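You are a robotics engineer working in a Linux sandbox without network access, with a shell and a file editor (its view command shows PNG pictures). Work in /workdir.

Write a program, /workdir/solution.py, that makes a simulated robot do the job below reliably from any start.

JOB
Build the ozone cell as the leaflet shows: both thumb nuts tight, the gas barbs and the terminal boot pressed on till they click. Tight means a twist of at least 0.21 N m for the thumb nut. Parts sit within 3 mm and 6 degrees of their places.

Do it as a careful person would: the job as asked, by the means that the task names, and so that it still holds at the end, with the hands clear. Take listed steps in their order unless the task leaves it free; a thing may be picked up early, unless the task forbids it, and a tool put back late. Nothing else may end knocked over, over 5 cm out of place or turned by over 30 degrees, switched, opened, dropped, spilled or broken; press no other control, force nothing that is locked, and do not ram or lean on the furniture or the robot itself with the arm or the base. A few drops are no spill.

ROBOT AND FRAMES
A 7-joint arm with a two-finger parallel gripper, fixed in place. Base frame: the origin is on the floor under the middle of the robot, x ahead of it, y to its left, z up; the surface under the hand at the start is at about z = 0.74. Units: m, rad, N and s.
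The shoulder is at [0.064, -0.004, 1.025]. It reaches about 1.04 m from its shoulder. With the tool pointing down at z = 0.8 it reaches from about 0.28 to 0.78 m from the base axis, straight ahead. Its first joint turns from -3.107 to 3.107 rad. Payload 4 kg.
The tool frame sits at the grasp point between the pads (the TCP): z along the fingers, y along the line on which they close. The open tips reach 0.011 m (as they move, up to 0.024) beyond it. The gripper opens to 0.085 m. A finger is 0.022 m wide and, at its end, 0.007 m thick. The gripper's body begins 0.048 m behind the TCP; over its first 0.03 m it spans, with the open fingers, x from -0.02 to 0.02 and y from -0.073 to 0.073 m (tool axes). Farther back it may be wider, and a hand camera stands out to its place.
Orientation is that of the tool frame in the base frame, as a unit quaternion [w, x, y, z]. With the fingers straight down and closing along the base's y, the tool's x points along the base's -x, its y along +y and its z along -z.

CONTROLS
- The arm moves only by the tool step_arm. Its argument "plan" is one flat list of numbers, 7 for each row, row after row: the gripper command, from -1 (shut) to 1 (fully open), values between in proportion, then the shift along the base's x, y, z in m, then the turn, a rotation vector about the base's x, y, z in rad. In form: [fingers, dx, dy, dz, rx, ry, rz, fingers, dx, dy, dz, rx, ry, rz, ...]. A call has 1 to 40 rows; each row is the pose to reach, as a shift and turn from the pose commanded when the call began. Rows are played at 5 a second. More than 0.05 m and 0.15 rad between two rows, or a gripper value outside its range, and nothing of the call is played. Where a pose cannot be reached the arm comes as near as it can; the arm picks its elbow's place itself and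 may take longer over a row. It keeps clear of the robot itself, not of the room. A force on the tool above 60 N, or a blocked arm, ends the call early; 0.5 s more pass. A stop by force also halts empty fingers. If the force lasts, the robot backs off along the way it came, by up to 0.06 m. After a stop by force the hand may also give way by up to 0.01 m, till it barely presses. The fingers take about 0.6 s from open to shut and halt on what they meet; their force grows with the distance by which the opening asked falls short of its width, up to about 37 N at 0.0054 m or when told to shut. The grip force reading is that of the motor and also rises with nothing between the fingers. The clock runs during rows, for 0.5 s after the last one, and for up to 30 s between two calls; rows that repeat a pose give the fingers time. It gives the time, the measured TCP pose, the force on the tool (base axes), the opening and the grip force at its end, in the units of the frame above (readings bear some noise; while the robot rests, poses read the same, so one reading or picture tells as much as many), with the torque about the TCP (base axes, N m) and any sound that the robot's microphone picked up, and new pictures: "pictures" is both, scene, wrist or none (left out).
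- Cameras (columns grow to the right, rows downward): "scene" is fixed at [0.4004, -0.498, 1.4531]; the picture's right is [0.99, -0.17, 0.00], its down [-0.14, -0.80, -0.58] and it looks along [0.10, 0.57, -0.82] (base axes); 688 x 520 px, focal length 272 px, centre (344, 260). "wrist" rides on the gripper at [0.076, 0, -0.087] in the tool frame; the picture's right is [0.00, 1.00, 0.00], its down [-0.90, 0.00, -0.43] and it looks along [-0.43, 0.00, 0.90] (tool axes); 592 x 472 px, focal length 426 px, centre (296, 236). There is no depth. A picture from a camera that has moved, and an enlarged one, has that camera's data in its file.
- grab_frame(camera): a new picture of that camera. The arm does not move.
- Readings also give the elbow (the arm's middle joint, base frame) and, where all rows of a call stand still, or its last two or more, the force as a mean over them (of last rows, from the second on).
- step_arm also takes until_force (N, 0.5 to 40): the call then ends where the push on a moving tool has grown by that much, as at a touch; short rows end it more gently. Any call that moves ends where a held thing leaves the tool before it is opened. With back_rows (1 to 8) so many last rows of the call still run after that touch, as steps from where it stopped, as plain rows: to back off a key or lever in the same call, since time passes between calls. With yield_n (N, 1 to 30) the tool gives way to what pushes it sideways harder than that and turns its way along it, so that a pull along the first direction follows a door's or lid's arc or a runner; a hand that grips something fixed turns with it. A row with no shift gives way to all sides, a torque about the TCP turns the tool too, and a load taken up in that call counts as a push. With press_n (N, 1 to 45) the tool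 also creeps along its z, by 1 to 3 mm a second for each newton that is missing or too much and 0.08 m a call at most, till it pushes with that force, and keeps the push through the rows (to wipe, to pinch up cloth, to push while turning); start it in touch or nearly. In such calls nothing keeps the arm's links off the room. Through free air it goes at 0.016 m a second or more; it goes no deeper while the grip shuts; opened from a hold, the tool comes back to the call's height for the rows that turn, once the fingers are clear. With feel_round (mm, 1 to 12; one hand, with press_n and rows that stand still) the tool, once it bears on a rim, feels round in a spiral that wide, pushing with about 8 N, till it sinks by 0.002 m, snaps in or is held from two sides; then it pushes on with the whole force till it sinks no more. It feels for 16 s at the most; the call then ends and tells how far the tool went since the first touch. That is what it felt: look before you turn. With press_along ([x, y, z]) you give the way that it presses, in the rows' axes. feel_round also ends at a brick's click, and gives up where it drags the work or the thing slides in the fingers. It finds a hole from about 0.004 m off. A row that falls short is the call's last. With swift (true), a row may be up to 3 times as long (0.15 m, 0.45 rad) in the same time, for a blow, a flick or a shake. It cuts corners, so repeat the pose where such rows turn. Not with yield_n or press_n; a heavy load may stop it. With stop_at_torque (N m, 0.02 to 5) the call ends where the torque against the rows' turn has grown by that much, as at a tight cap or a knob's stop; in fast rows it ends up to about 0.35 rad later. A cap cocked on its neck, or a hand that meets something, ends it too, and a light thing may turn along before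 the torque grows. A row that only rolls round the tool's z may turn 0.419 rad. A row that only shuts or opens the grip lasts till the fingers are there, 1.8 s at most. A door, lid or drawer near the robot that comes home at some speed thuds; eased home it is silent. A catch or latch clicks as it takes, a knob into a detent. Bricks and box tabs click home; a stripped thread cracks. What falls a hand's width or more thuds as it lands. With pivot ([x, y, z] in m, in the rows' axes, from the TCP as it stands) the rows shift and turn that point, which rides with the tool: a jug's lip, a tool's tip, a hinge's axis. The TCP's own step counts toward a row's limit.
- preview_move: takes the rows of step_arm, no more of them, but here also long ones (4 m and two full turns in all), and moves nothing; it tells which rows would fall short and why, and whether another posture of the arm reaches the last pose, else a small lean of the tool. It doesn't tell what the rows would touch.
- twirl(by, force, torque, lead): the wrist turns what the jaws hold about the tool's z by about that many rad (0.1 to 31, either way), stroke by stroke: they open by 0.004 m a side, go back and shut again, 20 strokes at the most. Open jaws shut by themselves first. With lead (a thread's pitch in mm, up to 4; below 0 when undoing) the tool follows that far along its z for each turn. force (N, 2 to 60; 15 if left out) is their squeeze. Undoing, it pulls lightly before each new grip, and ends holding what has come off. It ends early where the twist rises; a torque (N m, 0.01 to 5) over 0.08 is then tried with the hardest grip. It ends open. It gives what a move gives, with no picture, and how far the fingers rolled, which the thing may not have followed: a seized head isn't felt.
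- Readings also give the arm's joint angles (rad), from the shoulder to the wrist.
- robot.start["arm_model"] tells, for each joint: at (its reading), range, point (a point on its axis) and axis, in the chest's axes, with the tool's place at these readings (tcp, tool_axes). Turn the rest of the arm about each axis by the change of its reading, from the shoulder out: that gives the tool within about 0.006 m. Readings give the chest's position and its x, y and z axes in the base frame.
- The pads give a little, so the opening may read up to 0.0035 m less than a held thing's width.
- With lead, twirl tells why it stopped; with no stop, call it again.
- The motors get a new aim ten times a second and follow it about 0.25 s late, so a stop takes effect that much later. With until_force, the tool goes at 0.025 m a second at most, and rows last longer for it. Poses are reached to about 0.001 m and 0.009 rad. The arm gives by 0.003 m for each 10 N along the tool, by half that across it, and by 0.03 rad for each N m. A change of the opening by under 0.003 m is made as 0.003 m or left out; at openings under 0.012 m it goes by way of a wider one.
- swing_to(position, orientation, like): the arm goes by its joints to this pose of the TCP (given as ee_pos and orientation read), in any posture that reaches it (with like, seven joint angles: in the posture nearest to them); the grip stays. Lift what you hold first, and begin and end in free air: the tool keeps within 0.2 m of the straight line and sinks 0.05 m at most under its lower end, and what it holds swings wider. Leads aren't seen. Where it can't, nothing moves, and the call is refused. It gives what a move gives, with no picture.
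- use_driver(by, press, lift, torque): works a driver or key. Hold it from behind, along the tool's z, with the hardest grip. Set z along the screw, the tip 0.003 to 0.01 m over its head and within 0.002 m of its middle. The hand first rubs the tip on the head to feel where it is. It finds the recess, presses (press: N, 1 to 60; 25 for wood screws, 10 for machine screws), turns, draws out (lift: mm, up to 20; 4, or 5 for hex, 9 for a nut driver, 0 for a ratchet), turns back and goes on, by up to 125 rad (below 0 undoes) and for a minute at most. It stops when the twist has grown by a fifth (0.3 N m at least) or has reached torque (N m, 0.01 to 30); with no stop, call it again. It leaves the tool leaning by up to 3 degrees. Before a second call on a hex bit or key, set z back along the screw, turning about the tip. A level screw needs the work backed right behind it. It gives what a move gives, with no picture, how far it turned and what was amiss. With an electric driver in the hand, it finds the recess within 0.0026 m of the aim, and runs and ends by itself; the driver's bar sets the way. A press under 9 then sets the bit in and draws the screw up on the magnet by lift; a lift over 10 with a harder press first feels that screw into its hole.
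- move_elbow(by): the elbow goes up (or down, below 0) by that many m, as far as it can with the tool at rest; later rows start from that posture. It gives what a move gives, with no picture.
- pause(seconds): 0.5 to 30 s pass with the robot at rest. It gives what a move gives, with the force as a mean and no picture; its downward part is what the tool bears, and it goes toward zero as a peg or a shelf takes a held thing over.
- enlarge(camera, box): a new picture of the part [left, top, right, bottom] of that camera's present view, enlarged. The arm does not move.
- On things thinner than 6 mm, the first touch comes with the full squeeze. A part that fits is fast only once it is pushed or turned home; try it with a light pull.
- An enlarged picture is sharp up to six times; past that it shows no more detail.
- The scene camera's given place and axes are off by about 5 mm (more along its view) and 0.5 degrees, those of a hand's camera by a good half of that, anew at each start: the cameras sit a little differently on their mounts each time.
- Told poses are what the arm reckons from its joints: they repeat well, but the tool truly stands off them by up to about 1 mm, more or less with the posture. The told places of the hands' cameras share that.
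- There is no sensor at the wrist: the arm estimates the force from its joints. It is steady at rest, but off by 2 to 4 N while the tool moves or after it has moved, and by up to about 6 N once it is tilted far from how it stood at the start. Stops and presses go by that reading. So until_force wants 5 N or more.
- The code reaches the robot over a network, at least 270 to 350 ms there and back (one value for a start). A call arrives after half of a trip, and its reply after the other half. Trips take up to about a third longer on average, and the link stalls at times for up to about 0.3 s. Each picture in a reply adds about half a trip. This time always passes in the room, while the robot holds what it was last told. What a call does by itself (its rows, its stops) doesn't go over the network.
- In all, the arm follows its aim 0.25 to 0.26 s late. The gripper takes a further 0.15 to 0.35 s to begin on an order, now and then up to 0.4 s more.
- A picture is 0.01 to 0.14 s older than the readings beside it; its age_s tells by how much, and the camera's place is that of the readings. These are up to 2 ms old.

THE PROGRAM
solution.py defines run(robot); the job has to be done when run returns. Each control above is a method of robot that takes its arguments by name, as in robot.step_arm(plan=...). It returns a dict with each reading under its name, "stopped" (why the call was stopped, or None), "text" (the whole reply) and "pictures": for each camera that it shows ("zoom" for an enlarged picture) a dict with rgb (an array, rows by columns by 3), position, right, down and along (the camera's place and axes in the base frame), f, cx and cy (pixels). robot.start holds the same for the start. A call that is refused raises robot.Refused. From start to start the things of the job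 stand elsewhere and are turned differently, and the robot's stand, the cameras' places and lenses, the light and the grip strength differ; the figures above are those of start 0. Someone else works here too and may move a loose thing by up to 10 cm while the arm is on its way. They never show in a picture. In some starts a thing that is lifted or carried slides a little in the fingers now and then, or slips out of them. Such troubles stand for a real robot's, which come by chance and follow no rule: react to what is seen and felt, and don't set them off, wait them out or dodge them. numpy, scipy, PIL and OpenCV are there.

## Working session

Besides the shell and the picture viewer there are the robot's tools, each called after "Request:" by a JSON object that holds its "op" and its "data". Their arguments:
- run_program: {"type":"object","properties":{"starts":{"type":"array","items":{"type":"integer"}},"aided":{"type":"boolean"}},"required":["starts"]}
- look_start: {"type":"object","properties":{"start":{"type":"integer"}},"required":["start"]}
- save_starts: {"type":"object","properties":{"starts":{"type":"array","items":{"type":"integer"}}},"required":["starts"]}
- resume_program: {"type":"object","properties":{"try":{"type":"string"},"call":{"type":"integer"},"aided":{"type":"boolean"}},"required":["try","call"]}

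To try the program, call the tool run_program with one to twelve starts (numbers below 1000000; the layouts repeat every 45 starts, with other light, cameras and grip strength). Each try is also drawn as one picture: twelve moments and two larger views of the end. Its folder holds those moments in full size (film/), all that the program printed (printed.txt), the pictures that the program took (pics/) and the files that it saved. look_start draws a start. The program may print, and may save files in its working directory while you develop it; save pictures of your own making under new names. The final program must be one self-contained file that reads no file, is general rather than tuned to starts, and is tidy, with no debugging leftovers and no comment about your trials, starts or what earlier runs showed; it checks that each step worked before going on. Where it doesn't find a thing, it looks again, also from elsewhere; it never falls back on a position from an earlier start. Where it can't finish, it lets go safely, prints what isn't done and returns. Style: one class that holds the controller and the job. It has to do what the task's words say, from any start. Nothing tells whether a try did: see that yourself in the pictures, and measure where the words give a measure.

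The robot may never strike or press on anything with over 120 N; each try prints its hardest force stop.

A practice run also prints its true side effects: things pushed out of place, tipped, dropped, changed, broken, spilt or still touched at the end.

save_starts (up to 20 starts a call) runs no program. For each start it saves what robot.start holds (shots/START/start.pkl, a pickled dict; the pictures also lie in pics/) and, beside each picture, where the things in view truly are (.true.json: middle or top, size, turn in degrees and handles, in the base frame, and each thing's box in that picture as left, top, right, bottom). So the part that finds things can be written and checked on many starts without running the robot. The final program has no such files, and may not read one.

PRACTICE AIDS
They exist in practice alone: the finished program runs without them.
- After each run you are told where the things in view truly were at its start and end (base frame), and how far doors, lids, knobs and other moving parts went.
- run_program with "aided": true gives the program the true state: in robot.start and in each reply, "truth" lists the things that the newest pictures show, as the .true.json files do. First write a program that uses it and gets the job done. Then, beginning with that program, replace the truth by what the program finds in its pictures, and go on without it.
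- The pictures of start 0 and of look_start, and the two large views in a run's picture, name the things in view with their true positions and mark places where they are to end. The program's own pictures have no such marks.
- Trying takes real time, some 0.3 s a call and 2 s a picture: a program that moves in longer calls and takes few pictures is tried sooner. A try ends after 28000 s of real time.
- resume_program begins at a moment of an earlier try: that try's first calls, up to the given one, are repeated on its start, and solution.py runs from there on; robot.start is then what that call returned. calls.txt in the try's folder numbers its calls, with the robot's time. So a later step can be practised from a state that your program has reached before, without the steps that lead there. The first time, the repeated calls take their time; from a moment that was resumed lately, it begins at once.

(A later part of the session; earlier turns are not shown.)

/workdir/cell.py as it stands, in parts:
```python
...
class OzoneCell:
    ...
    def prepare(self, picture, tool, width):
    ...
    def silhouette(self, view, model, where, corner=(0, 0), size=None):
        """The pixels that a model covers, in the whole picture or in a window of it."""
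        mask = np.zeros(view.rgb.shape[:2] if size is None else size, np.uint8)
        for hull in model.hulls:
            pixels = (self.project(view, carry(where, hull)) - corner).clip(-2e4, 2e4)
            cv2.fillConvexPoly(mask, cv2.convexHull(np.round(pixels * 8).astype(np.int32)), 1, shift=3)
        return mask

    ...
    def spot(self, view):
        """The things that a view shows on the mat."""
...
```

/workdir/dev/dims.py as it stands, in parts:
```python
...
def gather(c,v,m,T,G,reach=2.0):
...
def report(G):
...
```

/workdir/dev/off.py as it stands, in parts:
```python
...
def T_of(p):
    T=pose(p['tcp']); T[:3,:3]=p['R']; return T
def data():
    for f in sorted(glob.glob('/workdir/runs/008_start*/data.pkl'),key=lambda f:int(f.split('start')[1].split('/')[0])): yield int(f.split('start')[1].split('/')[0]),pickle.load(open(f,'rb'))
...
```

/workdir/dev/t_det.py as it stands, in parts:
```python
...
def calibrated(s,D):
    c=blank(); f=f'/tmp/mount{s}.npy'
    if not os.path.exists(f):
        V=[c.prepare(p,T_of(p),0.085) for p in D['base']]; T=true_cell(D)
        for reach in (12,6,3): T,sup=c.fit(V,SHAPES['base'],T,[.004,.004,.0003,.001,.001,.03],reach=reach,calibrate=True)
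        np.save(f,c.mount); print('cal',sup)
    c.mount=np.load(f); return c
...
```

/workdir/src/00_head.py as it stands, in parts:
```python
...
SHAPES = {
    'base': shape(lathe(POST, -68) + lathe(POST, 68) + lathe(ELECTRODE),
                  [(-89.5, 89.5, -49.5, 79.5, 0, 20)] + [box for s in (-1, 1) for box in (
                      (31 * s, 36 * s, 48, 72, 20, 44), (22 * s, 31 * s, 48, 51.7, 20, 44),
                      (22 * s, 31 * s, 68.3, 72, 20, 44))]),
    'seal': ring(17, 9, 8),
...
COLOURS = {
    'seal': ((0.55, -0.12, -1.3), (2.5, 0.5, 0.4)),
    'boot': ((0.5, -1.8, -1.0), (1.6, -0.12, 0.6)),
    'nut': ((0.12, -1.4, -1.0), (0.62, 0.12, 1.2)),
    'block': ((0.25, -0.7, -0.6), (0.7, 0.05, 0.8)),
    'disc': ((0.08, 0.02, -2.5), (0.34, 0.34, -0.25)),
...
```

```bash
cd /workdir && cat src/30_edges.py src/40_find.py
```

```text
    # ------------------------------------------------------------------ fitting models to pictures

    @staticmethod
    def distance(model, where, points):
        """The signed distance of points from a model that stands at a pose."""
        x, y, z = np.moveaxis((points - where[:3, 3]) @ where[:3, :3], -1, 0).astype(np.float32, order='C')
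        solids = [(np.sqrt((x - x0) ** 2 + (y - y0) ** 2) - r0 - (r1 - r0) * ((z - z0) / (z1 - z0)).clip(0, 1),
                   np.maximum(z0 - z, z - z1)) for x0, y0, z0, z1, r0, r1 in model.cones.tolist()]
        solids += [[np.maximum(low - value, value - high) for value, (low, high) in zip((x, y, z), box)]
                   for box in model.boxes.tolist()]
        return np.min([np.sqrt(sum(out.clip(0) ** 2 for out in solid)) + np.max(solid, axis=0).clip(None, 0)
                       for solid in solids], axis=0)

    def outline(self, view, model, where, screens=()):
        """Points on the model's edges that the view can see, and their tangents, in the model's frame."""
        eye = carry(np.linalg.inv(where), self.camera(view)[:3, 3])
        circles, lines = {tuple(bore) for bore in model.bores}, []
        for x, y, z0, z1, r0, r1 in model.cones:
            circles |= {(x, y, z0, r0), (x, y, z1, r1)}
            away = np.hypot(eye[0] - x, eye[1] - y)
            width = r0 + (r1 - r0) * (eye[2] - z0) / (z1 - z0)
            if abs(width) < away:
                for angle in np.arctan2(eye[1] - y, eye[0] - x) + np.array([-1, 1]) * np.arccos(width / away):
                    lines.append([(x + r * np.cos(angle), y + r * np.sin(angle), z) for z, r in ((z0, r0), (z1, r1))])
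        for corners in model.hulls[len(model.cones):]:
            lines += [corners[[i, i + bit]] for bit in (1, 2, 4) for i in range(8) if not i & bit]
        points, tangents = [], []
        for x, y, z, r in sorted(circles):
            angles = np.linspace(0, 2 * np.pi, int(500 * r ** 0.5), endpoint=False)
            points.append(np.c_[x + r * np.cos(angles), y + r * np.sin(angles), np.full(len(angles), z)])
            tangents.append(np.c_[-np.sin(angles), np.cos(angles), 0 * angles])
        for start, end in np.array(lines).reshape(-1, 2, 3):
            count = max(2, int(110 * np.linalg.norm(end - start) ** 0.5))
            points.append(start + np.outer((np.arange(count) + 1) / (count + 1), end - start))
            tangents.append(np.tile(unit(end - start), (count, 1)))
        points, tangents = np.vstack(points), np.vstack(tangents)
        pixels = self.project(view, carry(where, points))
        seen = np.all((pixels > 5) & (pixels < np.array(view.rgb.shape[1::-1]) - 6), axis=1)
        seen &= np.linalg.norm(np.cross(unit(eye - points), tangents), axis=1) > 0.2
        steps = np.cumsum(np.minimum(0.0005 * 1.15 ** np.arange(60), 0.005))
        for other, at in [(model, where), *screens]:
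            doubt = seen.copy()
            if other is not model:
                u, v = np.round(pixels[seen]).astype(int).T
                doubt[seen] = cv2.dilate(self.silhouette(view, other, at), np.ones((7, 7)))[v, u] > 0
            rays = carry(where, points[doubt, None] + unit(eye - points[doubt])[:, None] * steps[:, None])
            seen[doubt] = self.distance(other, at, rays).min(1) > (-0.00012 if other is model else 0.0008)
        return points[seen], tangents[seen]

    def normals(self, view, where, points, tangents):
        """The pixels of edge points, and the directions across the edges there."""
        pixels = self.project(view, carry(where, points))
        along = unit(self.project(view, carry(where, points + 1e-4 * tangents)) - pixels)
        return pixels, along[:, ::-1] * [-1, 1]

    @staticmethod
    def match(view, pixels, normals, reach):
        """For each pixel: how far along its normal the likeliest edge lies, and whether there is one."""
        offsets = np.arange(-reach - 1.5, reach + 1.6, 0.5)
        grid = pixels[:, None] + normals[:, None] * offsets[:, None]
        strip = sum(cv2.remap(view.smooth, (grid + side * normals[:, None, ::-1] * [-1, 1]).astype(np.float32), None,
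                              cv2.INTER_CUBIC, borderMode=cv2.BORDER_REPLICATE) for side in (-1, 0, 1)) / 3
        slope = np.linalg.norm(strip[:, 2:] - strip[:, :-2], axis=2)
        before, here, after = slope[:, :-2], slope[:, 1:-1], slope[:, 2:]
        merit = np.sqrt(here) * np.exp(-(offsets[2:-2] / reach) ** 2)
        merit *= (here >= before) & (here > after) & (here > view.grain)
        best = np.arange(len(pixels)), merit.argmax(1)
        fine = 0.25 * (before[best] - after[best]) / np.minimum(before[best] - 2 * here[best] + after[best], -1e-6)
        return offsets[2:-2][best[1]] + fine.clip(-0.5, 0.5), merit[best] > 0

    @staticmethod
    def nudged(model, where, twist, axes):
        """The pose after a shift and a turn about the model's middle, both given in some axes."""
        middle = carry(where, model.middle)
        return pose(middle + axes @ twist[:3], axes @ twist[3:]) @ pose(-middle) @ where

    def fit(self, views, model, where, spread, axes=np.eye(3), screens=(), reach=4.0, calibrate=False):
        """Moves a model onto the edges in the views; returns its pose and the share of its edges found.

        spread tells how far the pose may be off: shifts and turns along the axes. To calibrate is to
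        correct the hand camera's mount as well."""
        spread = np.r_[np.maximum(spread, 1e-7), np.repeat([0.004, 0.008], 3) if calibrate else []]
        moved, support = np.zeros(len(spread)), 0.0
        for step, radius in enumerate(np.maximum(reach * 0.75 ** np.arange(9), 1.5)):
            if step % 4 == 0:
                edges = [self.outline(view, model, where, [*screens, *view.screens]) for view in views]
            rows, misses, found = [], [], []
            for view, (points, tangents) in zip(views, edges):
                if len(points) < 12:
                    continue
                pixels, normals = self.normals(view, where, points, tangents)
                miss, there = self.match(view, pixels, normals, round(2 * radius) / 2)
                camera, world = self.camera(view), carry(where, points)
                local = (world - camera[:3, 3]) @ camera[:3, :3]
                pull = np.c_[normals, -(normals * local[:, :2]).sum(1) / local[:, 2]] * view.f / local[:, 2:]
                push = pull @ camera[:3, :3].T
                row = [push @ axes, np.cross(world - carry(where, model.middle), push) @ axes]
                rows.append(np.hstack(row + ([-pull, -np.cross(local, pull)] if calibrate else [])))
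                misses.append(miss)
                found.append(there)
            if not rows:
                return where, 0.0
            rows, misses, found = np.vstack(rows), np.concatenate(misses), np.concatenate(found)
            change = np.zeros(len(spread))
            for _ in range(4):
                left = misses - rows @ change
                weight = found / (1 + (left / (0.3 * radius)) ** 2) ** 2 * min(1.0, 150 * len(views) / len(rows))
                change = np.linalg.solve(rows.T @ (weight[:, None] * rows) + np.diag(spread ** -2),
                                         rows.T @ (weight * misses) - moved / spread ** 2)
            moved += change
            where = self.nudged(model, where, change[:6], axes)
            if calibrate:
                self.mount = self.mount @ pose(change[6:9], change[9:])
            support = float(np.mean(found * np.exp(-(misses - rows @ change) ** 2)))
        return where, support

    def seek(self, view, model, where, spread, axes=np.eye(3), screens=()):
        """Like fit, for a pose that may be far off: first tries many poses within the spread."""
        spread = np.asarray(spread, float)
        points, tangents = self.outline(view, model, where, [*screens, *view.screens])
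        if len(points) < 12:
            return where, 0.0
        points, tangents = (values[::1 + len(points) // 250] for values in (points, tangents))
        normals = self.normals(view, where, points, tangents)[1]
        sectors = np.round(np.arctan2(normals[:, 1], normals[:, 0]) * 8 / np.pi).astype(int) % 8
        middle = carry(where, model.middle)
        arms = carry(where, points) - middle
        dice = np.random.default_rng(0)
        twists = np.vstack([np.zeros(6), dice.normal(size=(5000, 6)) * spread])
        for blur, shrink in ((2, 0.25), (1, 0.1), (0, 0)):
            turns = Rotation.from_rotvec(twists[:, 3:] @ axes.T).as_matrix()
            pixels = self.project(view, middle + (twists[:, :3] @ axes.T)[:, None] + arms @ turns.transpose(0, 2, 1))
            u, v = (np.round(pixels[..., k]).clip(0, view.rgb.shape[1 - k] - 1).astype(int) for k in (0, 1))
            merit = self.edge_maps(view)[blur][sectors, v, u].mean(1)
            merit -= 0.004 * ((twists / np.maximum(spread, 1e-7)) ** 2).sum(1)
            best = twists[np.argsort(-merit)[:25]]
            twists = np.vstack([best, np.repeat(best, 60, axis=0) + dice.normal(size=(1500, 6)) * spread * shrink])
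        starts = (where, self.nudged(model, where, best[0], axes))
        return max((self.fit([view], model, start, spread, axes, screens, 3.0) for start in starts), key=lambda f: f[1])

    @staticmethod
    def edge_maps(view):
        """How clearly an edge of each of eight directions passes near a pixel, for three tolerances."""
        if view.maps is None:
            dx, dy = (cv2.Sobel(view.smooth, cv2.CV_32F, k, 1 - k, scale=1 / 8) for k in (1, 0))
            slopes = [np.linalg.norm(dx * np.float32(np.cos(a)) + dy * np.float32(np.sin(a)), axis=2)
                      for a in np.arange(8) * np.pi / 8]
            sharp = [np.tanh((slopes[k] - slopes[k - 4]).clip(0) / (2.5 * view.grain)) for k in range(8)]
            view.maps = [np.array([cv2.blur(cv2.dilate(one, np.ones((size, size))), (size, size)) for one in sharp])
                         for size in (1, 3, 5)]
        return view.maps

    # ------------------------------------------------------------------ finding things on the mat

    def segment(self, view):
        """Sets the view's colours relative to the mat, and its masks of the mat and of the hand."""
        logs = np.log(cv2.GaussianBlur(view.rgb.astype(np.float32), (0, 0), 0.8) + 8)
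        tint = logs[..., [0, 2, 1]] - logs[..., 1:2] * np.float32([1, 1, 0])
        red, blue = tint[..., 0], tint[..., 1]
        green = (red < -0.1) & (red + blue < -0.17) & (blue > red - 0.12) & (blue < 0.05)
        view.tint = tint - (np.median(tint[green], axis=0) if green.mean() > 0.02 else np.float32([-0.22, -0.16, 5]))
        red, blue = view.tint[..., 0], view.tint[..., 1]
        view.hidden = cv2.dilate(sum(self.silhouette(view, *screen) for screen in view.screens), np.ones((15, 15))) > 0
        view.mat = (0.8 * red + 0.6 * blue < 0.125) & (np.abs(0.6 * red - 0.8 * blue) < 0.13) & ~view.hidden

    @staticmethod
    def blobs(view):
        """The contours of patches that aren't mat, as a whole and split up by their colours."""
        red, blue, light = np.moveaxis(view.tint, 2, 0)
        other = ~view.mat & ~view.hidden
        grey = other & (red < 0.36) & (blue > red - 0.27)
        masks = (other, other & ~grey, other & (red > 0.62), grey, grey & (light < -0.35), grey & (light > -0.1),
                 cv2.morphologyEx(grey.astype(np.uint8), cv2.MORPH_OPEN, np.ones((17, 17))))
        for mask in masks:
            mask = cv2.morphologyEx(mask.astype(np.uint8), cv2.MORPH_CLOSE, np.ones((3, 3)))
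            contours, family = cv2.findContours(mask, cv2.RETR_CCOMP, cv2.CHAIN_APPROX_NONE)
            yield from (one for k, one in enumerate(contours) if family[0, k, 3] < 0 and cv2.contourArea(one) > 60)

    @staticmethod
    def thing(kind, rest, stand):
        """A thing at rest; its stand is the level frame under its middle."""
        return SimpleNamespace(kind=kind, rest=rest, stand=stand, pose=stand @ RESTS[kind, rest][0], score=0.0, range=1.0)

    def guesses(self, view, contour):
        """The things whose colour and silhouette suit a patch."""
        left, top, wide, high = cv2.boundingRect(contour)
        corner, size = (left - wide // 2, top - high // 2), (2 * high, 2 * wide)
        patch = cv2.drawContours(np.zeros(size, np.uint8), [contour - corner], 0, 1, -1)
        v, u = np.add(np.nonzero(patch), np.array(corner)[::-1, None])
        colour = np.median(view.tint[v, u][~view.mat[v, u]], axis=0)
        for (kind, rest), (_, fold) in RESTS.items():
            model = SHAPES[kind]
            if np.any(colour < COLOURS[kind][0]) or np.any(colour > COLOURS[kind][1]):
                continue
            height = TABLE + carry(RESTS[kind, rest][0], model.hulls[-1 if kind != 'base' else -7]).mean(0)[2]
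            _, sides, slant = cv2.minAreaRect(np.float32(self.on_level(view, contour[:, 0], height)[:, :2] / MM))
            if not 0.4 < np.hypot(*sides) * MM / (2 * model.radius) < 1.7:
                continue
            aim, tried = self.on_level(view, (u.mean(), v.mean()), height), []
            step = 10 if (kind, rest) == ('fan', 'upright') else 90
            for yaw in np.radians(slant + np.arange(0, 360 / fold, 360 if fold == ROUND else step)):
                stand = pose((*aim[:2], TABLE), (0, 0, yaw))
                for _ in range(3):
                    guess = self.thing(kind, rest, stand)
                    drawn = self.silhouette(view, model, guess.pose, corner, size)
                    mass = cv2.moments(drawn)
                    middle = np.array([mass['m10'], mass['m01']]) / max(mass['m00'], 1) + corner
                    stand = pose(aim - self.on_level(view, middle, height)) @ stand
                guess.score = (drawn & patch).sum() / (drawn | patch).sum()
                tried.append(guess)
            tried.sort(key=lambda one: -one.score)
            yield from (one for one in tried[:2] if one.score > max(0.62, tried[0].score - 0.15))

    def settle(self, view, thing, reach=4.0):
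        """The thing, fitted to the view as it rests, with a score for how well it fits."""
        model, (resting, fold) = SHAPES[thing.kind], RESTS[thing.kind, thing.rest]
        spread = (0.004, 0.004, 0.0005, 0, 0, 0 if fold == ROUND else 0.1)
        where, support = self.fit([view], model, thing.pose, spread, reach=reach)
        fitted = self.thing(thing.kind, thing.rest, where @ np.linalg.inv(resting))
        fitted.score = support + thing.score
        fitted.range = np.linalg.norm(self.camera(view)[:3, 3] - where[:3, 3])
        return fitted

    def overlap(self, first, second):
        """Whether two things can't both be there."""
        return any(self.distance(SHAPES[a.kind], a.pose, carry(b.pose, SHAPES[b.kind].middle)[None])[0] < 0.004
                   for a, b in ((first, second), (second, first))) or gap(first.stand, second.stand) < 0.012

    def spot(self, view):
        """The things that a view shows on the mat."""
        self.segment(view)
        guesses = sorted((one for contour in self.blobs(view) for one in self.guesses(view, contour)),
                         key=lambda one: -one.score)
        tried, fits = [], []
        for guess in guesses:
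            if any(guess.kind == one.kind and np.abs(guess.pose - one.pose).max() < 0.1
                   and gap(guess.stand, one.stand) < 0.003 for one in tried):
                continue
            tried.append(guess)
            inside = self.silhouette(view, SHAPES[guess.kind], guess.pose)
            around = cv2.dilate(inside, np.ones((11, 11))) > cv2.dilate(inside, np.ones((5, 5)))
            if view.mat[around].mean() > 0.5:
                fits.append(self.settle(view, guess))
        found = []
        for one in sorted(fits, key=lambda one: -one.score):
            if one.score > 1.1 and not any(self.overlap(one, other) for other in found):
                found.append(one)
        return found
```

```bash
cd /workdir/dev && cat off.py t_det.py lib1.py dims.py t_cal.py mont.py
```

```text
"offline helpers"
import sys,glob,pickle,json,numpy as np,cv2
from PIL import Image
sys.path[:0]=['/workdir','/workdir/dev']
np.set_printoptions(precision=2,suppress=True,linewidth=170)
from mont import mont
import cell as C
from cell import *
def blank():
    c=C.OzoneCell.__new__(C.OzoneCell); c.mount=np.eye(4); c.things=[]; c.fitted=[]; c.cell=None; c.mat=None; c.heights=None; c.held=None
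    return c
def T_of(p):
    T=pose(p['tcp']); T[:3,:3]=p['R']; return T
def data():
    for f in sorted(glob.glob('/workdir/runs/008_start*/data.pkl'),key=lambda f:int(f.split('start')[1].split('/')[0])): yield int(f.split('start')[1].split('/')[0]),pickle.load(open(f,'rb'))
def true_cell(D):
    b=[t for t in D['truth'] if t['name']=='cell base'][0]
    return pose((*b['centre'][:2],TABLE),(0,0,np.radians(b['yaw'])))@pose((0,-0.015,0))
def overlay(c,v,items,scale=2,crop=True,screens=(),pad=12):
    im=cv2.resize(v.rgb,None,fx=scale,fy=scale,interpolation=cv2.INTER_CUBIC); allp=[]
    for m,T in items:
        m=SHAPES[m] if isinstance(m,str) else m
        P,t=c.outline(v,m,T,[*screens,*v.screens])
        if not len(P): continue
        px,n=c.normals(v,T,P,t); miss,ok=c.match(v,px,n,1.5); allp.append(px)
        for p,k in zip(px,ok&(abs(miss)<0.8)): cv2.circle(im,tuple(np.round(((p+.5)*scale-.5)*8).astype(int)),6,(0,255,0) if k else (255,0,255),-1,shift=3)
    if crop and allp:
        a=np.vstack(allp); l,t=np.maximum(a.min(0)-pad,0)*scale; r,b=(a.max(0)+pad)*scale; im=im[int(t):int(b),int(l):int(r)]
    return im
def loadpic(path):
    p=json.load(open(path+'.json')); p['rgb']=np.array(Image.open(path+'.png').convert('RGB')); return p
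from off import *
import time,os
NAME={'cell base':'base','tube seal':'seal','ceramic tube':'tube','cooling disc':'disc','cell spacer':'spacer','cell head':'head','cell fan':'fan','thumb nut':'nut','gas barb':'barb'}
def draw(c,v,found):
    im=v.rgb.copy(); im[v.hidden]//=2
    for t in found:
        m=c.silhouette(v,SHAPES[t.kind],t.pose); cs,_=cv2.findContours(m,0,1); cv2.drawContours(im,cs,-1,(255,0,255),1)
        u=c.project(v,t.stand[:3,3]); cv2.putText(im,f'{t.kind}{"L" if t.rest=="lying" else ""} {t.score:.2f}',(int(u[0])-20,int(u[1])-12),0,.45,(255,255,0),1,cv2.LINE_AA)
    return im
def calibrated(s,D):
    c=blank(); f=f'/tmp/mount{s}.npy'
    if not os.path.exists(f):
        V=[c.prepare(p,T_of(p),0.085) for p in D['base']]; T=true_cell(D)
        for reach in (12,6,3): T,sup=c.fit(V,SHAPES['base'],T,[.004,.004,.0003,.001,.001,.03],reach=reach,calibrate=True)
        np.save(f,c.mount); print('cal',sup)
    c.mount=np.load(f); return c
if __name__=='__main__':
  for s,D in data():
    if len(sys.argv)>1 and str(s) not in sys.argv[1:]: continue
    c=calibrated(s,D) if os.environ.get('CAL') else blank(); t0=time.time(); A=[]; ims=[]
    for k,p in enumerate(D['survey']):
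        v=c.prepare(p,T_of(p),0.085); f=c.spot(v); ims.append(draw(c,v,f)); A+=f
    cl=[]
    for t in sorted(A,key=lambda t:-t.score):
        for g in cl:
            if gap(g[0].stand,t.stand)<0.02: g.append(t); break
        else: cl.append([t])
    print(s,round(time.time()-t0,1),' '.join(f"{g[0].kind}{'L'*(g[0].rest=='lying')}:{g[0].score:.2f}x{len(g)}"+''.join('!'+t.kind+t.rest[0] for t in g if (t.kind,t.rest)!=(g[0].kind,g[0].rest)) for g in sorted(cl,key=lambda g:g[0].kind)))
    mont(ims[1:],f'/tmp/det{s}.png',3,500)
import numpy as np, time
from scipy.spatial.transform import Rotation
np.set_printoptions(precision=4,suppress=True,linewidth=150)
def rot(v): return Rotation.from_rotvec(v).as_matrix()
def rotvec(R): return Rotation.from_matrix(R).as_rotvec()
def qR(q): return Rotation.from_quat(q,scalar_first=True).as_matrix()
def axes(heading,lean=0.): return rot([0,0,heading])@rot([0,-lean,0])@np.diag([1.,-1,-1])
CAM=np.array([0.076,0,-0.087]); AL=np.array([-0.43,0,0.903])
def proj(pic,P):
    d=np.asarray(P,float)-np.array(pic['position']); z=d@np.array(pic['along'])
    return np.stack([pic['cx']+pic['f']*(d@np.array(pic['right']))/z, pic['cy']+pic['f']*(d@np.array(pic['down']))/z],-1)
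def back(pic,uv,z):
    uv=np.asarray(uv,float)
    d=np.array(pic['along'])+((uv[...,:1]-pic['cx'])*np.array(pic['right'])+(uv[...,1:]-pic['cy'])*np.array(pic['down']))/pic['f']
    o=np.array(pic['position']); return o+d*((z-o[2])/d[...,2:])
def ik(p,R,swivel=0.):
    S=np.array([0.06,0,1.025]); W=np.array(p)-R[:,2]*0.3096-S; d=np.linalg.norm(W); a,b=0.4208,0.3143
    if d>a+b-1e-4: d=a+b-1e-4
    n=W/np.linalg.norm(W); up=np.array([0,0,1.])-n*n[2]; up/=np.linalg.norm(up); up=rot(n*swivel)@up
    k=(a*a-b*b+d*d)/(2*d); E=n*k+up*np.sqrt(a*a-k*k); U=E/a; Fo=(n*d-E)/b
    q1=np.arctan2(U[1],U[0]); q2=np.arccos(U[2])
    if np.cos(q1-np.arctan2(W[1],W[0]))<0: q1-=np.sign(q1)*np.pi; q2=-q2
    M=rot([0,0,q1])@rot([0,q2,0]); f=M.T@Fo; q3=np.arctan2(f[1],f[0]); q4=np.arccos(f[2])
    M=M@rot([0,0,q3])@rot([0,q4,0]); t=M.T@R[:,2]; q5=np.arctan2(t[1],t[0]); q6=np.arccos(t[2])
    if abs(q5)>np.pi/2: q5-=np.sign(q5)*np.pi; q6=-q6
    M=M@rot([0,0,q5])@rot([0,q6,0]); x=M.T@R[:,0]; q7=np.arctan2(-x[1],-x[0])
    return np.array([q1,q2,-q3,q4,-q5,q6,-q7])
class A:
    def __init__(s,robot):
        s.robot=robot; s.g=1; s.up(robot.start)
    def up(s,r):
        s.r=r; s.p=np.array(r['ee_pos']); s.R=qR(r['orientation']); s.q=np.array(r['joint angles']); return r
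    def go(s,p=None,R=None,g=None,step=0.04,hold=1,**k):
        R=s.R if R is None else R; p=s.p if p is None else np.array(p,float)
        g=s.g if g is None else g
        d=p-s.p; rv=rotvec(R@s.R.T)
        n=max(1,int(np.ceil(max(np.linalg.norm(d)/step,np.linalg.norm(rv)/0.13))))
        plan=[]
        for i in range(1,n+1): plan+= [g,*(d*i/n),*(rv*i/n)]
        plan+=[g,*d,*rv]*hold; s.g=g
        return s.up(s.robot.step_arm(plan=[float(x) for x in plan],**k))
    def swing(s,p,R,swivel=0.):
        return s.up(s.robot.swing_to(position=[float(x) for x in p],orientation=[float(x) for x in Rotation.from_matrix(R).as_quat(scalar_first=True)],like=[float(x) for x in ik(p,R,swivel)]))
    def w(s,width): return float(np.clip(width/0.085*2-1,-1,1))
    def pic(s,cam='wrist'): return s.robot.grab_frame(camera=cam)['pictures'][cam]
    def zoom(s,pic,P,half,cam='wrist'):
        u,v=proj(pic,P); d=(np.array(P)-pic['position'])@np.array(pic['along']); h=half*pic['f']/d
        H,W=pic['rgb'].shape[:2]; w=h*W/H
        return s.robot.enlarge(camera=cam,box=[int(max(0,u-w)),int(max(0,v-h)),int(min(W,u+w)),int(min(H,v+h))])['pictures']['zoom']
    def say(s,tag=''):
        r=s.r; print(tag,'t',r['clock'],'p',s.p,'F',r['ft_force'],'w',r['gripper_width'],r['grip_force'],'stop:',r['stopped'],{k:v for k,v in r.items() if k not in ('truth','text','pictures','stopped','clock','ee_pos','orientation','ft_force','moment','gripper_width','grip_force','joint angles','elbow','chest position','chest axes','arm_model',"joints allow a turn about the tool's z of")} or '')
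from off import *
def gather(c,v,m,T,G,reach=2.0):
    P,t=c.outline(v,m,T,v.screens)
    if len(P)<5: return
    px,n=c.normals(v,T,P,t); miss,ok=c.match(v,px,n,reach)
    cs=np.vstack([m.cones[:,:2],m.bores[:,:2]]) if len(m.cones)+len(m.bores) else np.zeros((0,2))
    for p,tt,q,nn,e,k in zip(P,t,px,n,miss,ok):
        if not k: continue
        key=None
        if len(cs):
            d=np.linalg.norm(cs-p[:2],axis=1); j=d.argmin(); rad=np.r_[(p[:2]-cs[j])/d[j],0]
            if abs(tt[2])<1e-6 and abs(rad@tt)<1e-6 and (abs(tt[:2]).max()<0.9999): key=('rim',abs(round(cs[j,0]*1e3)),round(p[2]*1e3,1),round(d[j]*1e3,1)); B=[rad,np.array([0,0,1.])]
            elif abs(tt[2])>0.3:
                for cn in m.cones:
                    if np.allclose(cn[:2],cs[j]) and cn[2]<p[2]<cn[3] and abs(d[j]-np.interp(p[2],cn[2:4],cn[4:6]))<1e-6: key=('side',abs(round(cs[j,0]*1e3)),round(cn[2]*1e3,1),round(cn[4]*1e3,1)); B=[rad,np.zeros(3)]
        if key is None:
            a=abs(tt).argmax(); o=[i for i in range(3) if i!=a]
            if not any(np.all(np.isclose(b[o],p[o,None]).any(1)) for b in m.boxes): continue
            pp=p*[np.sign(p[0]),1,1]; key=('box','xyz'[o[0]]+'xyz'[o[1]],*np.round(pp[o]*1e3,1).tolist()); B=[np.eye(3)[i]*(np.sign(p[0]) if i==0 else 1) for i in o]
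        G.setdefault(key,[]).append([(c.project(v,carry(T,p+b*1e-3))-q)@nn for b in B]+[e])
def report(G):
    for k in sorted(G,key=str):
        A=np.array(G[k])
        if len(A)<25: continue
        x=np.zeros(2)
        for _ in range(10):
            w=1/(1+((A[:,2]-A[:,:2]@x)/0.5)**2)**2; x=np.linalg.solve(A[:,:2].T@(w[:,None]*A[:,:2])+np.eye(2)*1.0,A[:,:2].T@(w*A[:,2]))
        print(*[float(i) if not isinstance(i,str) else i for i in k],'n',len(A),x,round(w.mean(),2),end=' | ')
    print()
if __name__=='__main__':
    G={}; m=SHAPES['base']
    for s,D in data():
        c=blank(); V=[c.prepare(p,T_of(p),0.085) for p in D['base']]; T=true_cell(D)
        for reach in (10,3): T,sup=c.fit(V,m,T,[.004,.004,.0003,.002,.002,.03],reach=reach,calibrate=True)
        print(round(sup,2),np.degrees(turn_between(true_cell(D),T)),end=' ')
        for v in V: gather(c,v,m,T,G,2.5)
    print(); report(G)
from off import *
import time
ims=[]
for s,D in data():
    c=blank(); V=[c.prepare(p,T_of(p),0.085) for p in D['base']]; T0=true_cell(D); m=SHAPES['base']; t=time.time()
    T=T0
    for reach in (10,5,3):
        T,sup=c.fit(V,m,T,[.004,.004,.0003,1e-4,1e-4,.03],reach=reach,calibrate=True)
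    each=[c.fit([v],m,T,[.002]*3+[1e-4,1e-4,.01],reach=2)[0] for v in V]
    print(s,round(sup,2),(T[:3,3]-T0[:3,3])*1000,np.degrees(turn_between(T0,T))[2].round(2),'mount',c.mount[:3,3]*1000,np.degrees(turn_between(np.eye(4),c.mount)),'scatter',np.std([e[:3,3] for e in each],0)*1000,round(time.time()-t,1))
    if s in (1,5): ims.append(overlay(c,V[1],[('base',T)],2.6))
mont(ims,'/tmp/a.png',2)
import sys, numpy as np
from PIL import Image, ImageDraw
def mont(files,out,cols=3,w=None,flip=False):
    ims=[f if isinstance(f,Image.Image) else Image.fromarray(f) if isinstance(f,np.ndarray) else Image.open(f).convert('RGB') for f in files]
    if flip: ims=[i.rotate(180) for i in ims]
    if w: ims=[i.resize((w,int(i.height*w/i.width)),Image.LANCZOS) for i in ims]
    W=max(i.width for i in ims); H=max(i.height for i in ims)
    rows=(len(ims)+cols-1)//cols
    c=Image.new('RGB',(W*cols,H*rows))
    for k,i in enumerate(ims):
        c.paste(i,(k%cols*W,k//cols*H))
        if isinstance(files[k],str): ImageDraw.Draw(c).text((k%cols*W+3,k//cols*H+3),files[k].split('/')[-1][:-4],fill=(255,255,0))
    c.save(out)
if __name__=='__main__':
    a=sys.argv[1:]; mont(a[3:],a[0],int(a[1]),abs(int(a[2])) or None,a[2].startswith('-'))
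```

View /workdir/start0/pics/000_scene.png

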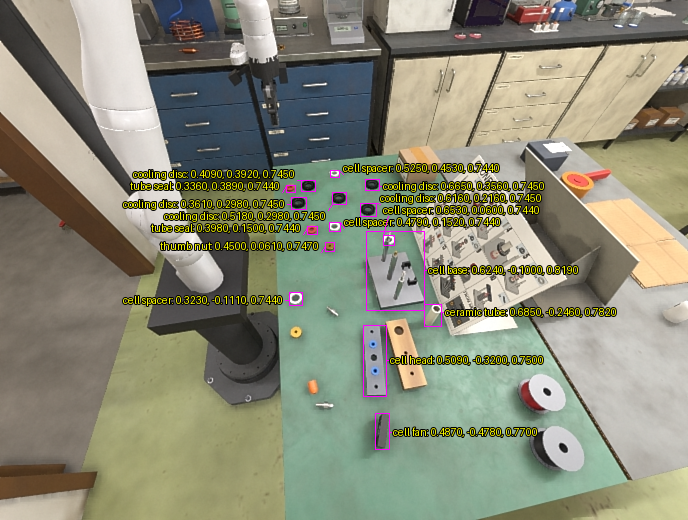

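```bash
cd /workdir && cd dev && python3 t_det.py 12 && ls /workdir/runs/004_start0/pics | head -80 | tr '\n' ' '
```

```text
12 4.0 barbL:1.41x2 barbL:1.28x1 base:1.80x2 base:1.19x2 block:1.53x4 disc:1.76x3 disc:1.71x5!fanu disc:1.65x4!fanu disc:1.64x2 disc:1.59x3 fan:1.78x3 fanL:1.27x1 fan:1.19x1 head:1.71x2 nut:1.66x3 nut:1.64x4 nut:1.25x3 seal:1.83x4 seal:1.76x3 spacer:1.74x3 spacer:1.73x4 spacer:1.71x4 spacer:1.70x5 tube:1.74x2
000_scene.json 000_scene.png 000_wrist.json 000_wrist.png 001_wrist.json 001_wrist.png 002_zoom.json 002_zoom.png 003_zoom.json 003_zoom.png 005_zoom.json 005_zoom.png 006_wrist.json 006_wrist.png 007_zoom.json 007_zoom.png 010_wrist.json 010_wrist.png 011_zoom.json 011_zoom.png 012_zoom.json 012_zoom.png 013_zoom.json 013_zoom.png 016_wrist.json 016_wrist.png 017_zoom.json 017_zoom.png 018_wrist.json 018_wrist.png 020_zoom.json 020_zoom.png 021_wrist.json 021_wrist.png 022_zoom.json 022_zoom.png 023_wrist.json 023_wrist.png 024_zoom.json 024_zoom.png 026_wrist.json 026_wrist.png 027_zoom.json 027_zoom.png 029_wrist.json 029_wrist.png 031_zoom.json 031_zoom.png 033_wrist.json 033_wrist.png 034_zoom.json 034_zoom.png 
```

View /tmp/det12.png

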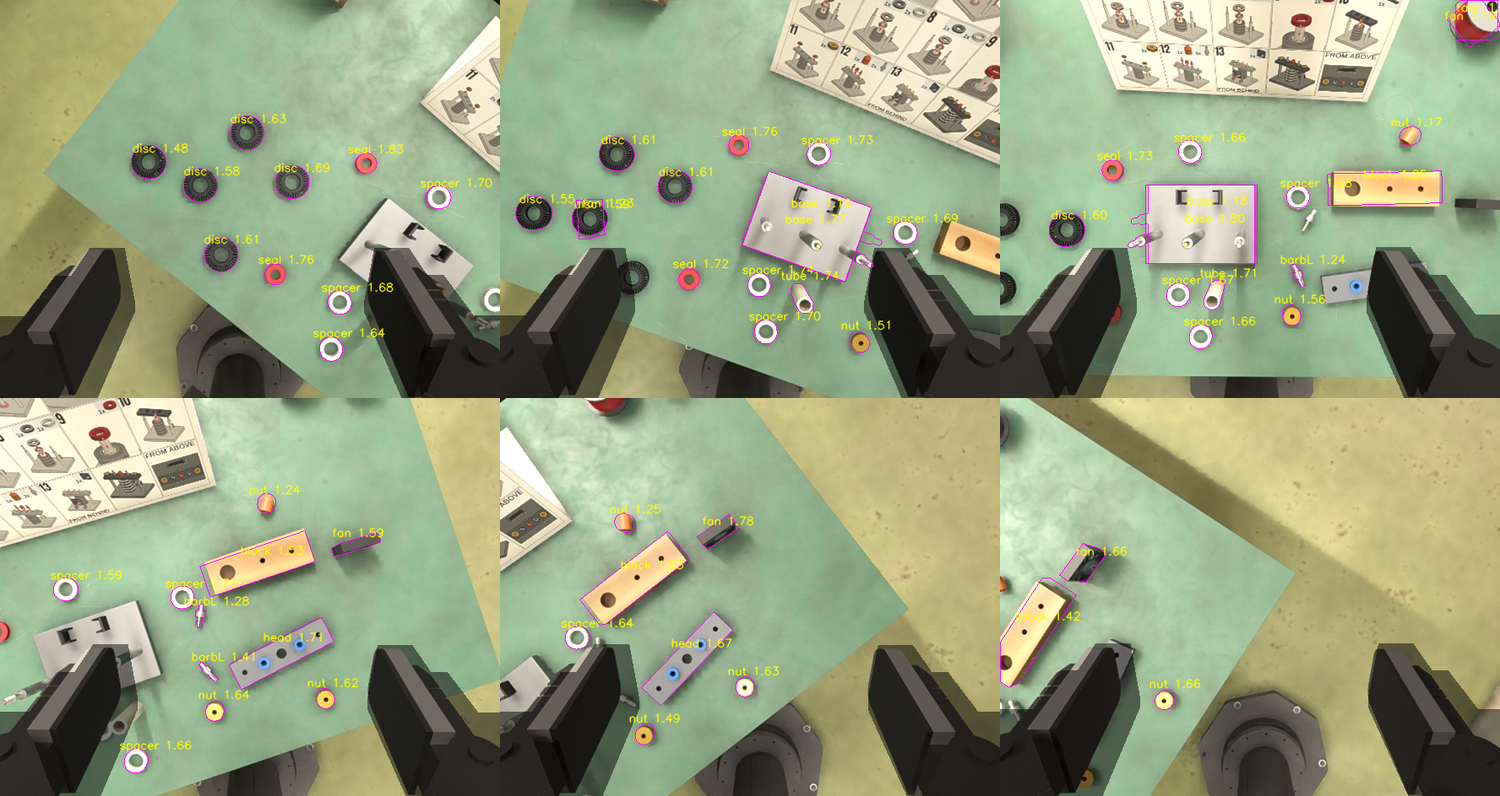

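```bash
cd /workdir/runs/004_start0/pics && python3 /workdir/dev/mont.py /tmp/a.png 4 380 007_zoom.png 011_zoom.png 017_zoom.png 020_zoom.png 022_zoom.png 024_zoom.png 027_zoom.png 031_zoom.png
```

```text
(no output)
```

View /tmp/a.png

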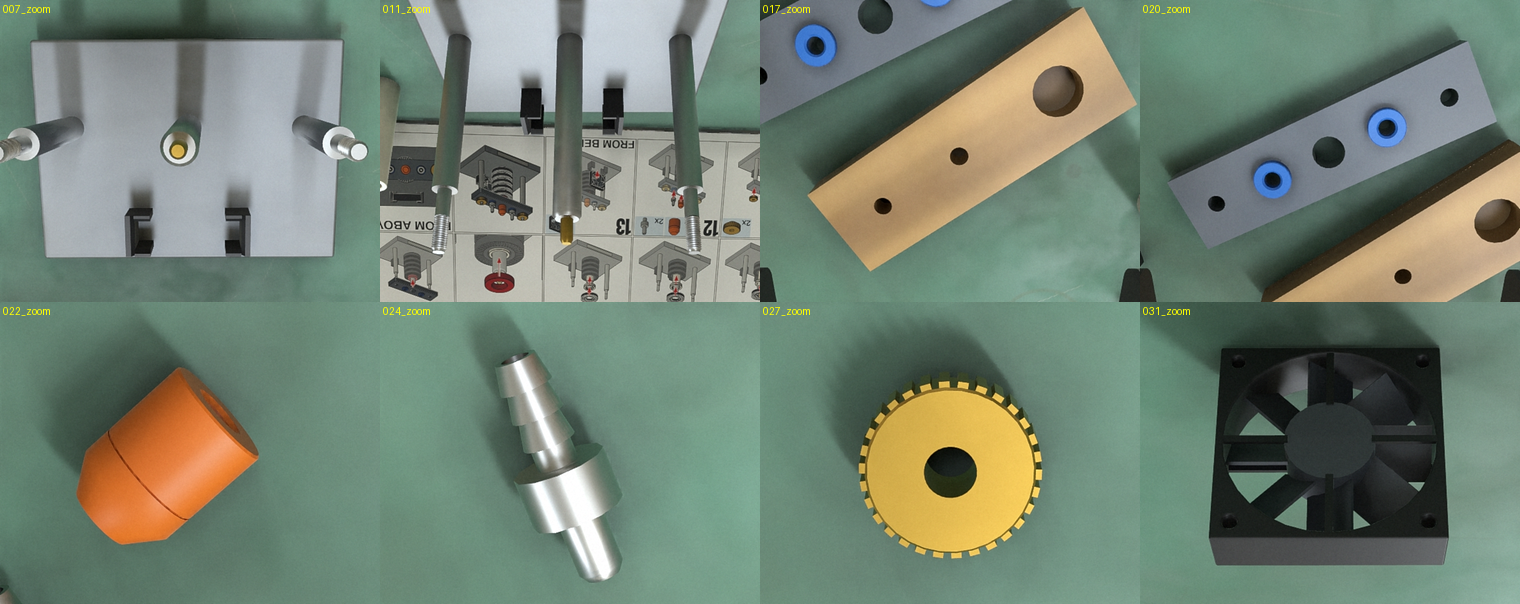

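```bash
cd /workdir/dev && cat > t_col.py <<'E'
from t_det import *
import pickle
from dims import gather,report
old=dict(COLOURS)
COLOURS['boot']=((0.25,-1.8,-1),(1.6,0.0,1.0))
out={}; G={}
for s,D in data():
    c=calibrated(s,D)
    for p in D['survey']+D['base']:
        v=c.prepare(p,T_of(p),0.085)
        for t in c.spot(v):
            if t.score>1.35:
                m=(c.silhouette(v,SHAPES[t.kind],t.pose)>0)&~v.mat&~v.hidden
                out.setdefault(t.kind+t.rest[0],[]).append((s,t.score,*np.median(v.tint[m],0)))
                if t.range<0.42 or t.kind in('block','head'): gather(c,v,SHAPES[t.kind],t.pose,G.setdefault(t.kind,{}),4.0 if t.kind!='barb' else 2.0)
for k,a in out.items():
    a=np.array(a); print(k,len(a),'score',np.percentile(a[:,1],[10,50,90]),'min',a[:,2:].min(0),'med',np.median(a[:,2:],0),'max',a[:,2:].max(0))
for k in G: print(k); report(G[k])
E
python3 t_col.py
```

```text
cal 0.7584365329225352
cal 0.773730857096069
cal 0.7682624711231936
cal 0.7790023198153447
cal 0.7616433472113614
cal 0.7722334685350094
cal 0.7322854555125199
cal 0.7853867795632686
spaceru 143 score [1.65 1.74 1.79] min [0.16 0.07 0.15] med [0.22 0.13 0.39] max [0.25 0.19 0.59]
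discu 160 score [1.54 1.63 1.71] min [ 0.16  0.13 -1.43] med [ 0.2   0.17 -0.98] max [ 0.24  0.2  -0.62]
sealu 80 score [1.66 1.73 1.83] min [ 0.77  0.12 -1.17] med [ 1.16  0.14 -0.69] max [ 1.41  0.19 -0.43]
baseu 45 score [1.66 1.71 1.78] min [ 0.2   0.14 -0.04] med [0.23 0.16 0.07] max [0.25 0.17 0.22]
nutu 76 score [1.48 1.58 1.68] min [ 0.15 -0.67 -0.39] med [ 0.41 -0.55  0.14] max [0.48 0.1  0.53]
tubeu 24 score [1.66 1.76 1.81] min [ 0.19 -0.03 -0.03] med [0.23 0.02 0.11] max [0.28 0.05 0.22]
bootl 32 score [1.52 1.64 1.71] min [ 0.41 -0.71 -0.27] med [ 0.69 -0.38 -0.12] max [ 0.83 -0.15 -0.02]
fanu 20 score [1.53 1.65 1.77] min [ 0.18  0.12 -0.78] med [ 0.21  0.13 -0.62] max [ 0.24  0.16 -0.35]
headu 25 score [1.59 1.68 1.78] min [ 0.18  0.17 -0.14] med [ 0.19  0.2  -0.08] max [0.21 0.22 0.02]
blocku 22 score [1.4  1.48 1.54] min [ 0.25 -0.22  0.03] med [ 0.42 -0.15  0.12] max [ 0.47 -0.09  0.17]
barbl 9 score [1.38 1.42 1.45] min [ 0.18  0.06 -0.06] med [0.22 0.11 0.12] max [0.24 0.14 0.22]
head
box xy 86.0 -22.0 n 349 [-0.02  0.08] 0.49 | box xy 86.0 22.0 n 323 [ 0.09 -0.15] 0.5 | box xz 86.0 0.0 n 414 [-0.18 -0.09] 0.4 | box xz 86.0 16.0 n 1088 [ 0.1  -0.21] 0.79 | box yz -22.0 0.0 n 584 [ 0.13 -0.13] 0.45 | box yz -22.0 16.0 n 1093 [-0.12 -0.17] 0.89 | box yz 22.0 0.0 n 495 [-0.07  0.04] 0.65 | box yz 22.0 16.0 n 1116 [ 0.18 -0.13] 0.9 | rim 0.0 16.0 9.0 n 1150 [-0.78 -0.11] 0.8 | rim 34.0 16.0 10.0 n 1296 [-0.61  0.21] 0.38 | rim 34.0 21.0 10.0 n 2400 [-0.16 -0.82] 0.41 | rim 34.0 21.0 5.5 n 1800 [-1.29 -1.21] 0.37 | rim 68.0 16.0 4.8 n 1562 [-0.77 -0.12] 0.75 | side 34.0 16.0 10.0 n 560 [-0.23  0.  ] 0.47 | 
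block
box xy 90.0 -26.0 n 238 [-0.04  0.17] 0.22 | box xy 90.0 26.0 n 530 [ 0.05 -0.06] 0.33 | box xz 90.0 0.0 n 369 [-0.33  0.01] 0.4 | box xz 90.0 24.0 n 894 [ 0.07 -0.23] 0.41 | box yz -26.0 24.0 n 945 [-0. -0.] 0.33 | box yz 26.0 0.0 n 964 [-0.08  0.54] 0.7 | box yz 26.0 24.0 n 1001 [0.24 0.19] 0.49 | 
base
box xy 22.0 48.0 n 641 [0.01 0.15] 0.48 | box xy 22.0 51.7 n 478 [-0.08  0.05] 0.66 | box xy 22.0 68.3 n 697 [ 0.08 -0.  ] 0.41 | box xy 22.0 72.0 n 482 [-0.02  0.  ] 0.74 | box xy 31.0 48.0 n 874 [ 0.24 -0.03] 0.24 | box xy 31.0 51.7 n 134 [-0.02  0.47] 0.42 | box xy 31.0 68.3 n 473 [-0.23 -0.15] 0.48 | box xy 31.0 72.0 n 122 [-0.03  0.02] 0.55 | box xy 36.0 48.0 n 581 [0.05 0.21] 0.61 | box xy 36.0 72.0 n 256 [ 0.05 -0.  ] 0.78 | box xy 89.5 -49.5 n 193 [-0.08  0.81] 0.45 | box xy 89.5 79.5 n 31 [-0.38 -0.16] 0.52 | box xz 22.0 20.0 n 366 [-0.02  0.43] 0.7 | box xz 22.0 44.0 n 665 [-0.07 -0.54] 0.52 | box xz 31.0 20.0 n 351 [ 0.07 -0.29] 0.51 | box xz 31.0 44.0 n 1624 [ 0.06 -0.05] 0.33 | box xz 36.0 20.0 n 410 [-0.01  0.19] 0.7 | box xz 36.0 44.0 n 951 [ 0.11 -0.17] 0.61 | box xz 89.5 20.0 n 1757 [-0.46 -0.54] 0.47 | box yz -49.5 0.0 n 409 [1.09 0.57] 0.31 | box yz -49.5 20.0 n 1243 [ 0.4 -0.7] 0.59 | box yz 48.0 20.0 n 615 [0.12 0.61] 0.66 | box yz 48.0 44.0 n 951 [ 0.06 -0.23] 0.67 | box yz 51.7 20.0 n 144 [0.06 0.18] 0.71 | box yz 51.7 44.0 n 560 [ 0.11 -2.57] 0.35 | box yz 68.3 20.0 n 464 [0.17 0.22] 0.6 | box yz 68.3 44.0 n 559 [ 0.   -0.13] 0.18 | box yz 72.0 20.0 n 76 [ 0.01 -0.01] 0.89 | box yz 72.0 44.0 n 952 [ 0.08 -0.27] 0.58 | box yz 79.5 20.0 n 1077 [-0.04 -1.2 ] 0.52 | rim 0.0 136.0 8.0 n 963 [0.01 0.06] 0.33 | rim 0.0 138.0 3.4 n 448 [-0.07  0.16] 0.6 | rim 0.0 138.0 6.5 n 819 [0.02 0.12] 0.57 | rim 0.0 149.7 3.4 n 781 [0.1  0.06] 0.39 | rim 0.0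 152.0 2.4 n 560 [0.03 0.25] 0.65 | rim 0.0 20.0 8.0 n 583 [-0.04  0.08] 0.55 | rim 68.0 121.0 3.8 n 632 [-0.02  0.11] 0.53 | rim 68.0 121.0 3.9 n 311 [-0.08  0.08] 0.55 | rim 68.0 121.0 6.9 n 373 [0.09 0.08] 0.68 | rim 68.0 121.0 7.0 n 1419 [0.08 0.06] 0.65 | rim 68.0 156.3 3.8 n 1112 [-0.16 -0.2 ] 0.3 | rim 68.0 156.3 3.9 n 559 [-0.09 -0.08] 0.33 | rim 68.0 157.4 3.0 n 1443 [-0.01 -0.06] 0.61 | rim 68.0 20.0 6.9 n 235 [-0.01  0.35] 0.6 | rim 68.0 20.0 7.0 n 948 [-0.01  0.37] 0.58 | side 0.0 138.0 3.4 n 616 [-0.04  0.  ] 0.66 | side 0.0 20.0 8.0 n 2067 [-0.05 -0.  ] 0.71 | side 68.0 121.0 3.8 n 2073 [-0.01 -0.  ] 0.44 | side 68.0 156.3 3.8 n 100 [-0.1  0. ] 0.64 | side 68.0 20.0 7.0 n 2999 [-0.05 -0.  ] 0.62 | 
disc
rim 0.0 0.0 28.0 n 763 [-0.12  0.72] 0.65 | rim 0.0 10.0 13.0 n 1064 [-0.49 -1.07] 0.57 | rim 0.0 10.0 28.0 n 1486 [-0.11 -0.23] 0.65 | side 0.0 0.0 28.0 n 407 [-0.19  0.  ] 0.63 | 
seal
rim 0.0 0.0 17.0 n 593 [-0.3   0.75] 0.69 | rim 0.0 8.0 17.0 n 1152 [-0.04 -0.19] 0.83 | rim 0.0 8.0 9.0 n 828 [-0.61 -0.49] 0.72 | side 0.0 0.0 17.0 n 324 [-0.14 -0.  ] 0.77 | 
nut
rim 0.0 0.0 15.0 n 452 [-0.51 -0.81] 0.19 | rim 0.0 14.0 15.0 n 889 [-0.14 -0.25] 0.67 | rim 0.0 14.0 4.3 n 420 [-0.33  0.66] 0.72 | side 0.0 0.0 15.0 n 377 [-0.3 -0. ] 0.39 | 
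boot
rim 0.0 0.0 10.0 n 192 [-0.48  0.32] 0.38 | rim 0.0 0.0 5.0 n 132 [-0.14  0.02] 0.36 | rim 0.0 21.0 10.0 n 100 [-0.09  0.25] 0.26 | rim 0.0 28.0 5.7 n 101 [-0.1  -0.25] 0.48 | side 0.0 0.0 10.0 n 120 [0. 0.] 0.63 | side 0.0 21.0 10.0 n 75 [0.02 0.  ] 0.59 | 
spacer
rim 0.0 0.0 19.0 n 893 [-0.17  0.14] 0.63 | rim 0.0 8.0 13.0 n 1567 [-0.62 -1.08] 0.76 | rim 0.0 8.0 19.0 n 1776 [ 0.06 -0.22] 0.82 | side 0.0 0.0 19.0 n 486 [0. 0.] 0.8 | 
tube
rim 0.0 0.0 12.0 n 212 [-0.06  0.41] 0.82 | rim 0.0 84.0 12.0 n 410 [ 0.04 -0.17] 0.77 | rim 0.0 84.0 9.0 n 368 [-0.51 -0.23] 0.78 | side 0.0 0.0 12.0 n 457 [0.01 0.  ] 0.85 | 
```

```bash
cd /workdir && python3 - <<'E'
import json,glob,numpy as np
for s in range(20):
    L={}
    for f in glob.glob(f'shots/{s}/pics/*.true.json'):
        d=json.load(open(f))
        if s==0 and not L: print(str(d)[:500])
        for t in (d if isinstance(d,list) else d.get('things',d)):
            c=t.get('centre') or t.get('middle'); L[(t['name'],round(c[0],2),round(c[1],2))]=t
    o=[]
    for (n,x,y),t in L.items():
        r=np.hypot(x-.06,y); a=np.degrees(np.arctan2(y,x-.06))
        if n in('cell head','cell fan','cell base') or r>0.70: o.append(f"{n.split()[-1]} r{r:.2f} az{a:.0f}"+(f" rel{(t['yaw']-a+90)%180-90:.0f}" if n in('cell head','cell fan','cell base') else ''))
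    print(s,' | '.join(sorted(o)))
E
```

```text
{'time_s': 0.0, 'things': [{'name': 'cell base', 'centre': [0.624, -0.1, 0.819], 'size': [0.18, 0.13, 0.158], 'yaw': -90.0, 'tilt': 0, 'foot_top_z': [0.74, 0.898], 'box': [0, 314, 31, 405]}, {'name': 'tube seal', 'centre': [0.398, 0.15, 0.744], 'size': [0.034, 0.034, 0.008], 'yaw': 107.0, 'tilt': 0, 'foot_top_z': [0.74, 0.748], 'box': [102, 165, 139, 199]}, {'name': 'tube seal', 'centre': [0.336, 0.389, 0.744], 'size': [0.034, 0.034, 0.008], 'yaw': -118.0, 'tilt': 0, 'foot_top_z': [0.74, 0.748],
0 base r0.57 az-10 rel-80 | disc r0.71 az31 | fan r0.64 az-48 rel-66 | head r0.55 az-35 rel-64
1 base r0.48 az-12 rel6 | disc r0.72 az33 | fan r0.59 az-53 rel-3 | head r0.72 az-49 rel-63
2 base r0.41 az-20 rel18 | fan r0.65 az-53 rel-67 | head r0.54 az-35 rel-66
3 base r0.61 az16 rel80 | disc r0.76 az44 | fan r0.63 az-35 rel-79 | head r0.51 az-23 rel-45
4 base r0.59 az-10 rel-80 | disc r0.70 az26 | fan r0.57 az-46 rel-34 | head r0.60 az-35 rel-42 | tube r0.86 az-18
5 base r0.56 az7 rel13 | disc r0.80 az31 | disc r0.88 az45 | fan r0.47 az-40 rel-66 | head r0.66 az-35 rel52 | spacer r0.70 az55
6 base r0.46 az5 rel-5 | disc r0.78 az55 | disc r0.83 az38 | fan r0.59 az-33 rel-61 | head r0.35 az-22 rel-55
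7 base r0.57 az10 rel-85 | disc r0.71 az56 | disc r0.85 az40 | fan r0.64 az-37 rel-53 | head r0.51 az-22 rel-71 | seal r0.78 az26
8 base r0.54 az-5 rel84 | disc r0.70 az35 | disc r0.72 az25 | fan r0.51 az-39 rel-70 | head r0.50 az-29 rel26 | nut r0.75 az-40 | seal r0.77 az43 | spacer r0.84 az40
9 base r0.55 az-1 rel-41 | disc r0.75 az31 | fan r0.57 az-44 rel-64 | head r0.49 az-26 rel19
10 base r0.48 az-1 rel83 | disc r0.72 az41 | fan r0.56 az-52 rel-50 | head r0.45 az-43 rel31
11 base r0.48 az15 rel-25 | disc r0.77 az41 | fan r0.41 az-49 rel-50 | head r0.60 az-0 rel89 | seal r0.79 az33
12 base r0.53 az9 rel81 | fan r0.66 az-34 rel-59 | head r0.47 az-27 rel-54
13 base r0.48 az-6 rel8 | fan r0.52 az-54 rel1 | head r0.51 az-37 rel-45
14 base r0.49 az13 rel75 | disc r0.77 az34 | fan r0.40 az-39 rel-84 | head r0.40 az-21 rel-71
15 base r0.61 az-7 rel-65 | disc r0.71 az33 | disc r0.78 az16 | fan r0.56 az-50 rel-35 | head r0.81 az-45 rel18 | nut r0.74 az-18
16 base r0.56 az9 rel80 | disc r0.80 az36 | fan r0.40 az-41 rel-27 | head r0.48 az-17 rel12
17 base r0.57 az1 rel61 | disc r0.74 az31 | fan r0.38 az-35 rel-89 | head r0.37 az14 rel50 | spacer r0.75 az40
18 base r0.59 az-10 rel-57 | fan r0.56 az-40 rel-62 | head r0.53 az-56 rel-48 | nut r0.74 az-24 | spacer r0.71 az23 | tube r0.72 az-41
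19 base r0.52 az-3 rel-38 | fan r0.70 az-52 rel-69 | head r0.56 az-38 rel-55
```

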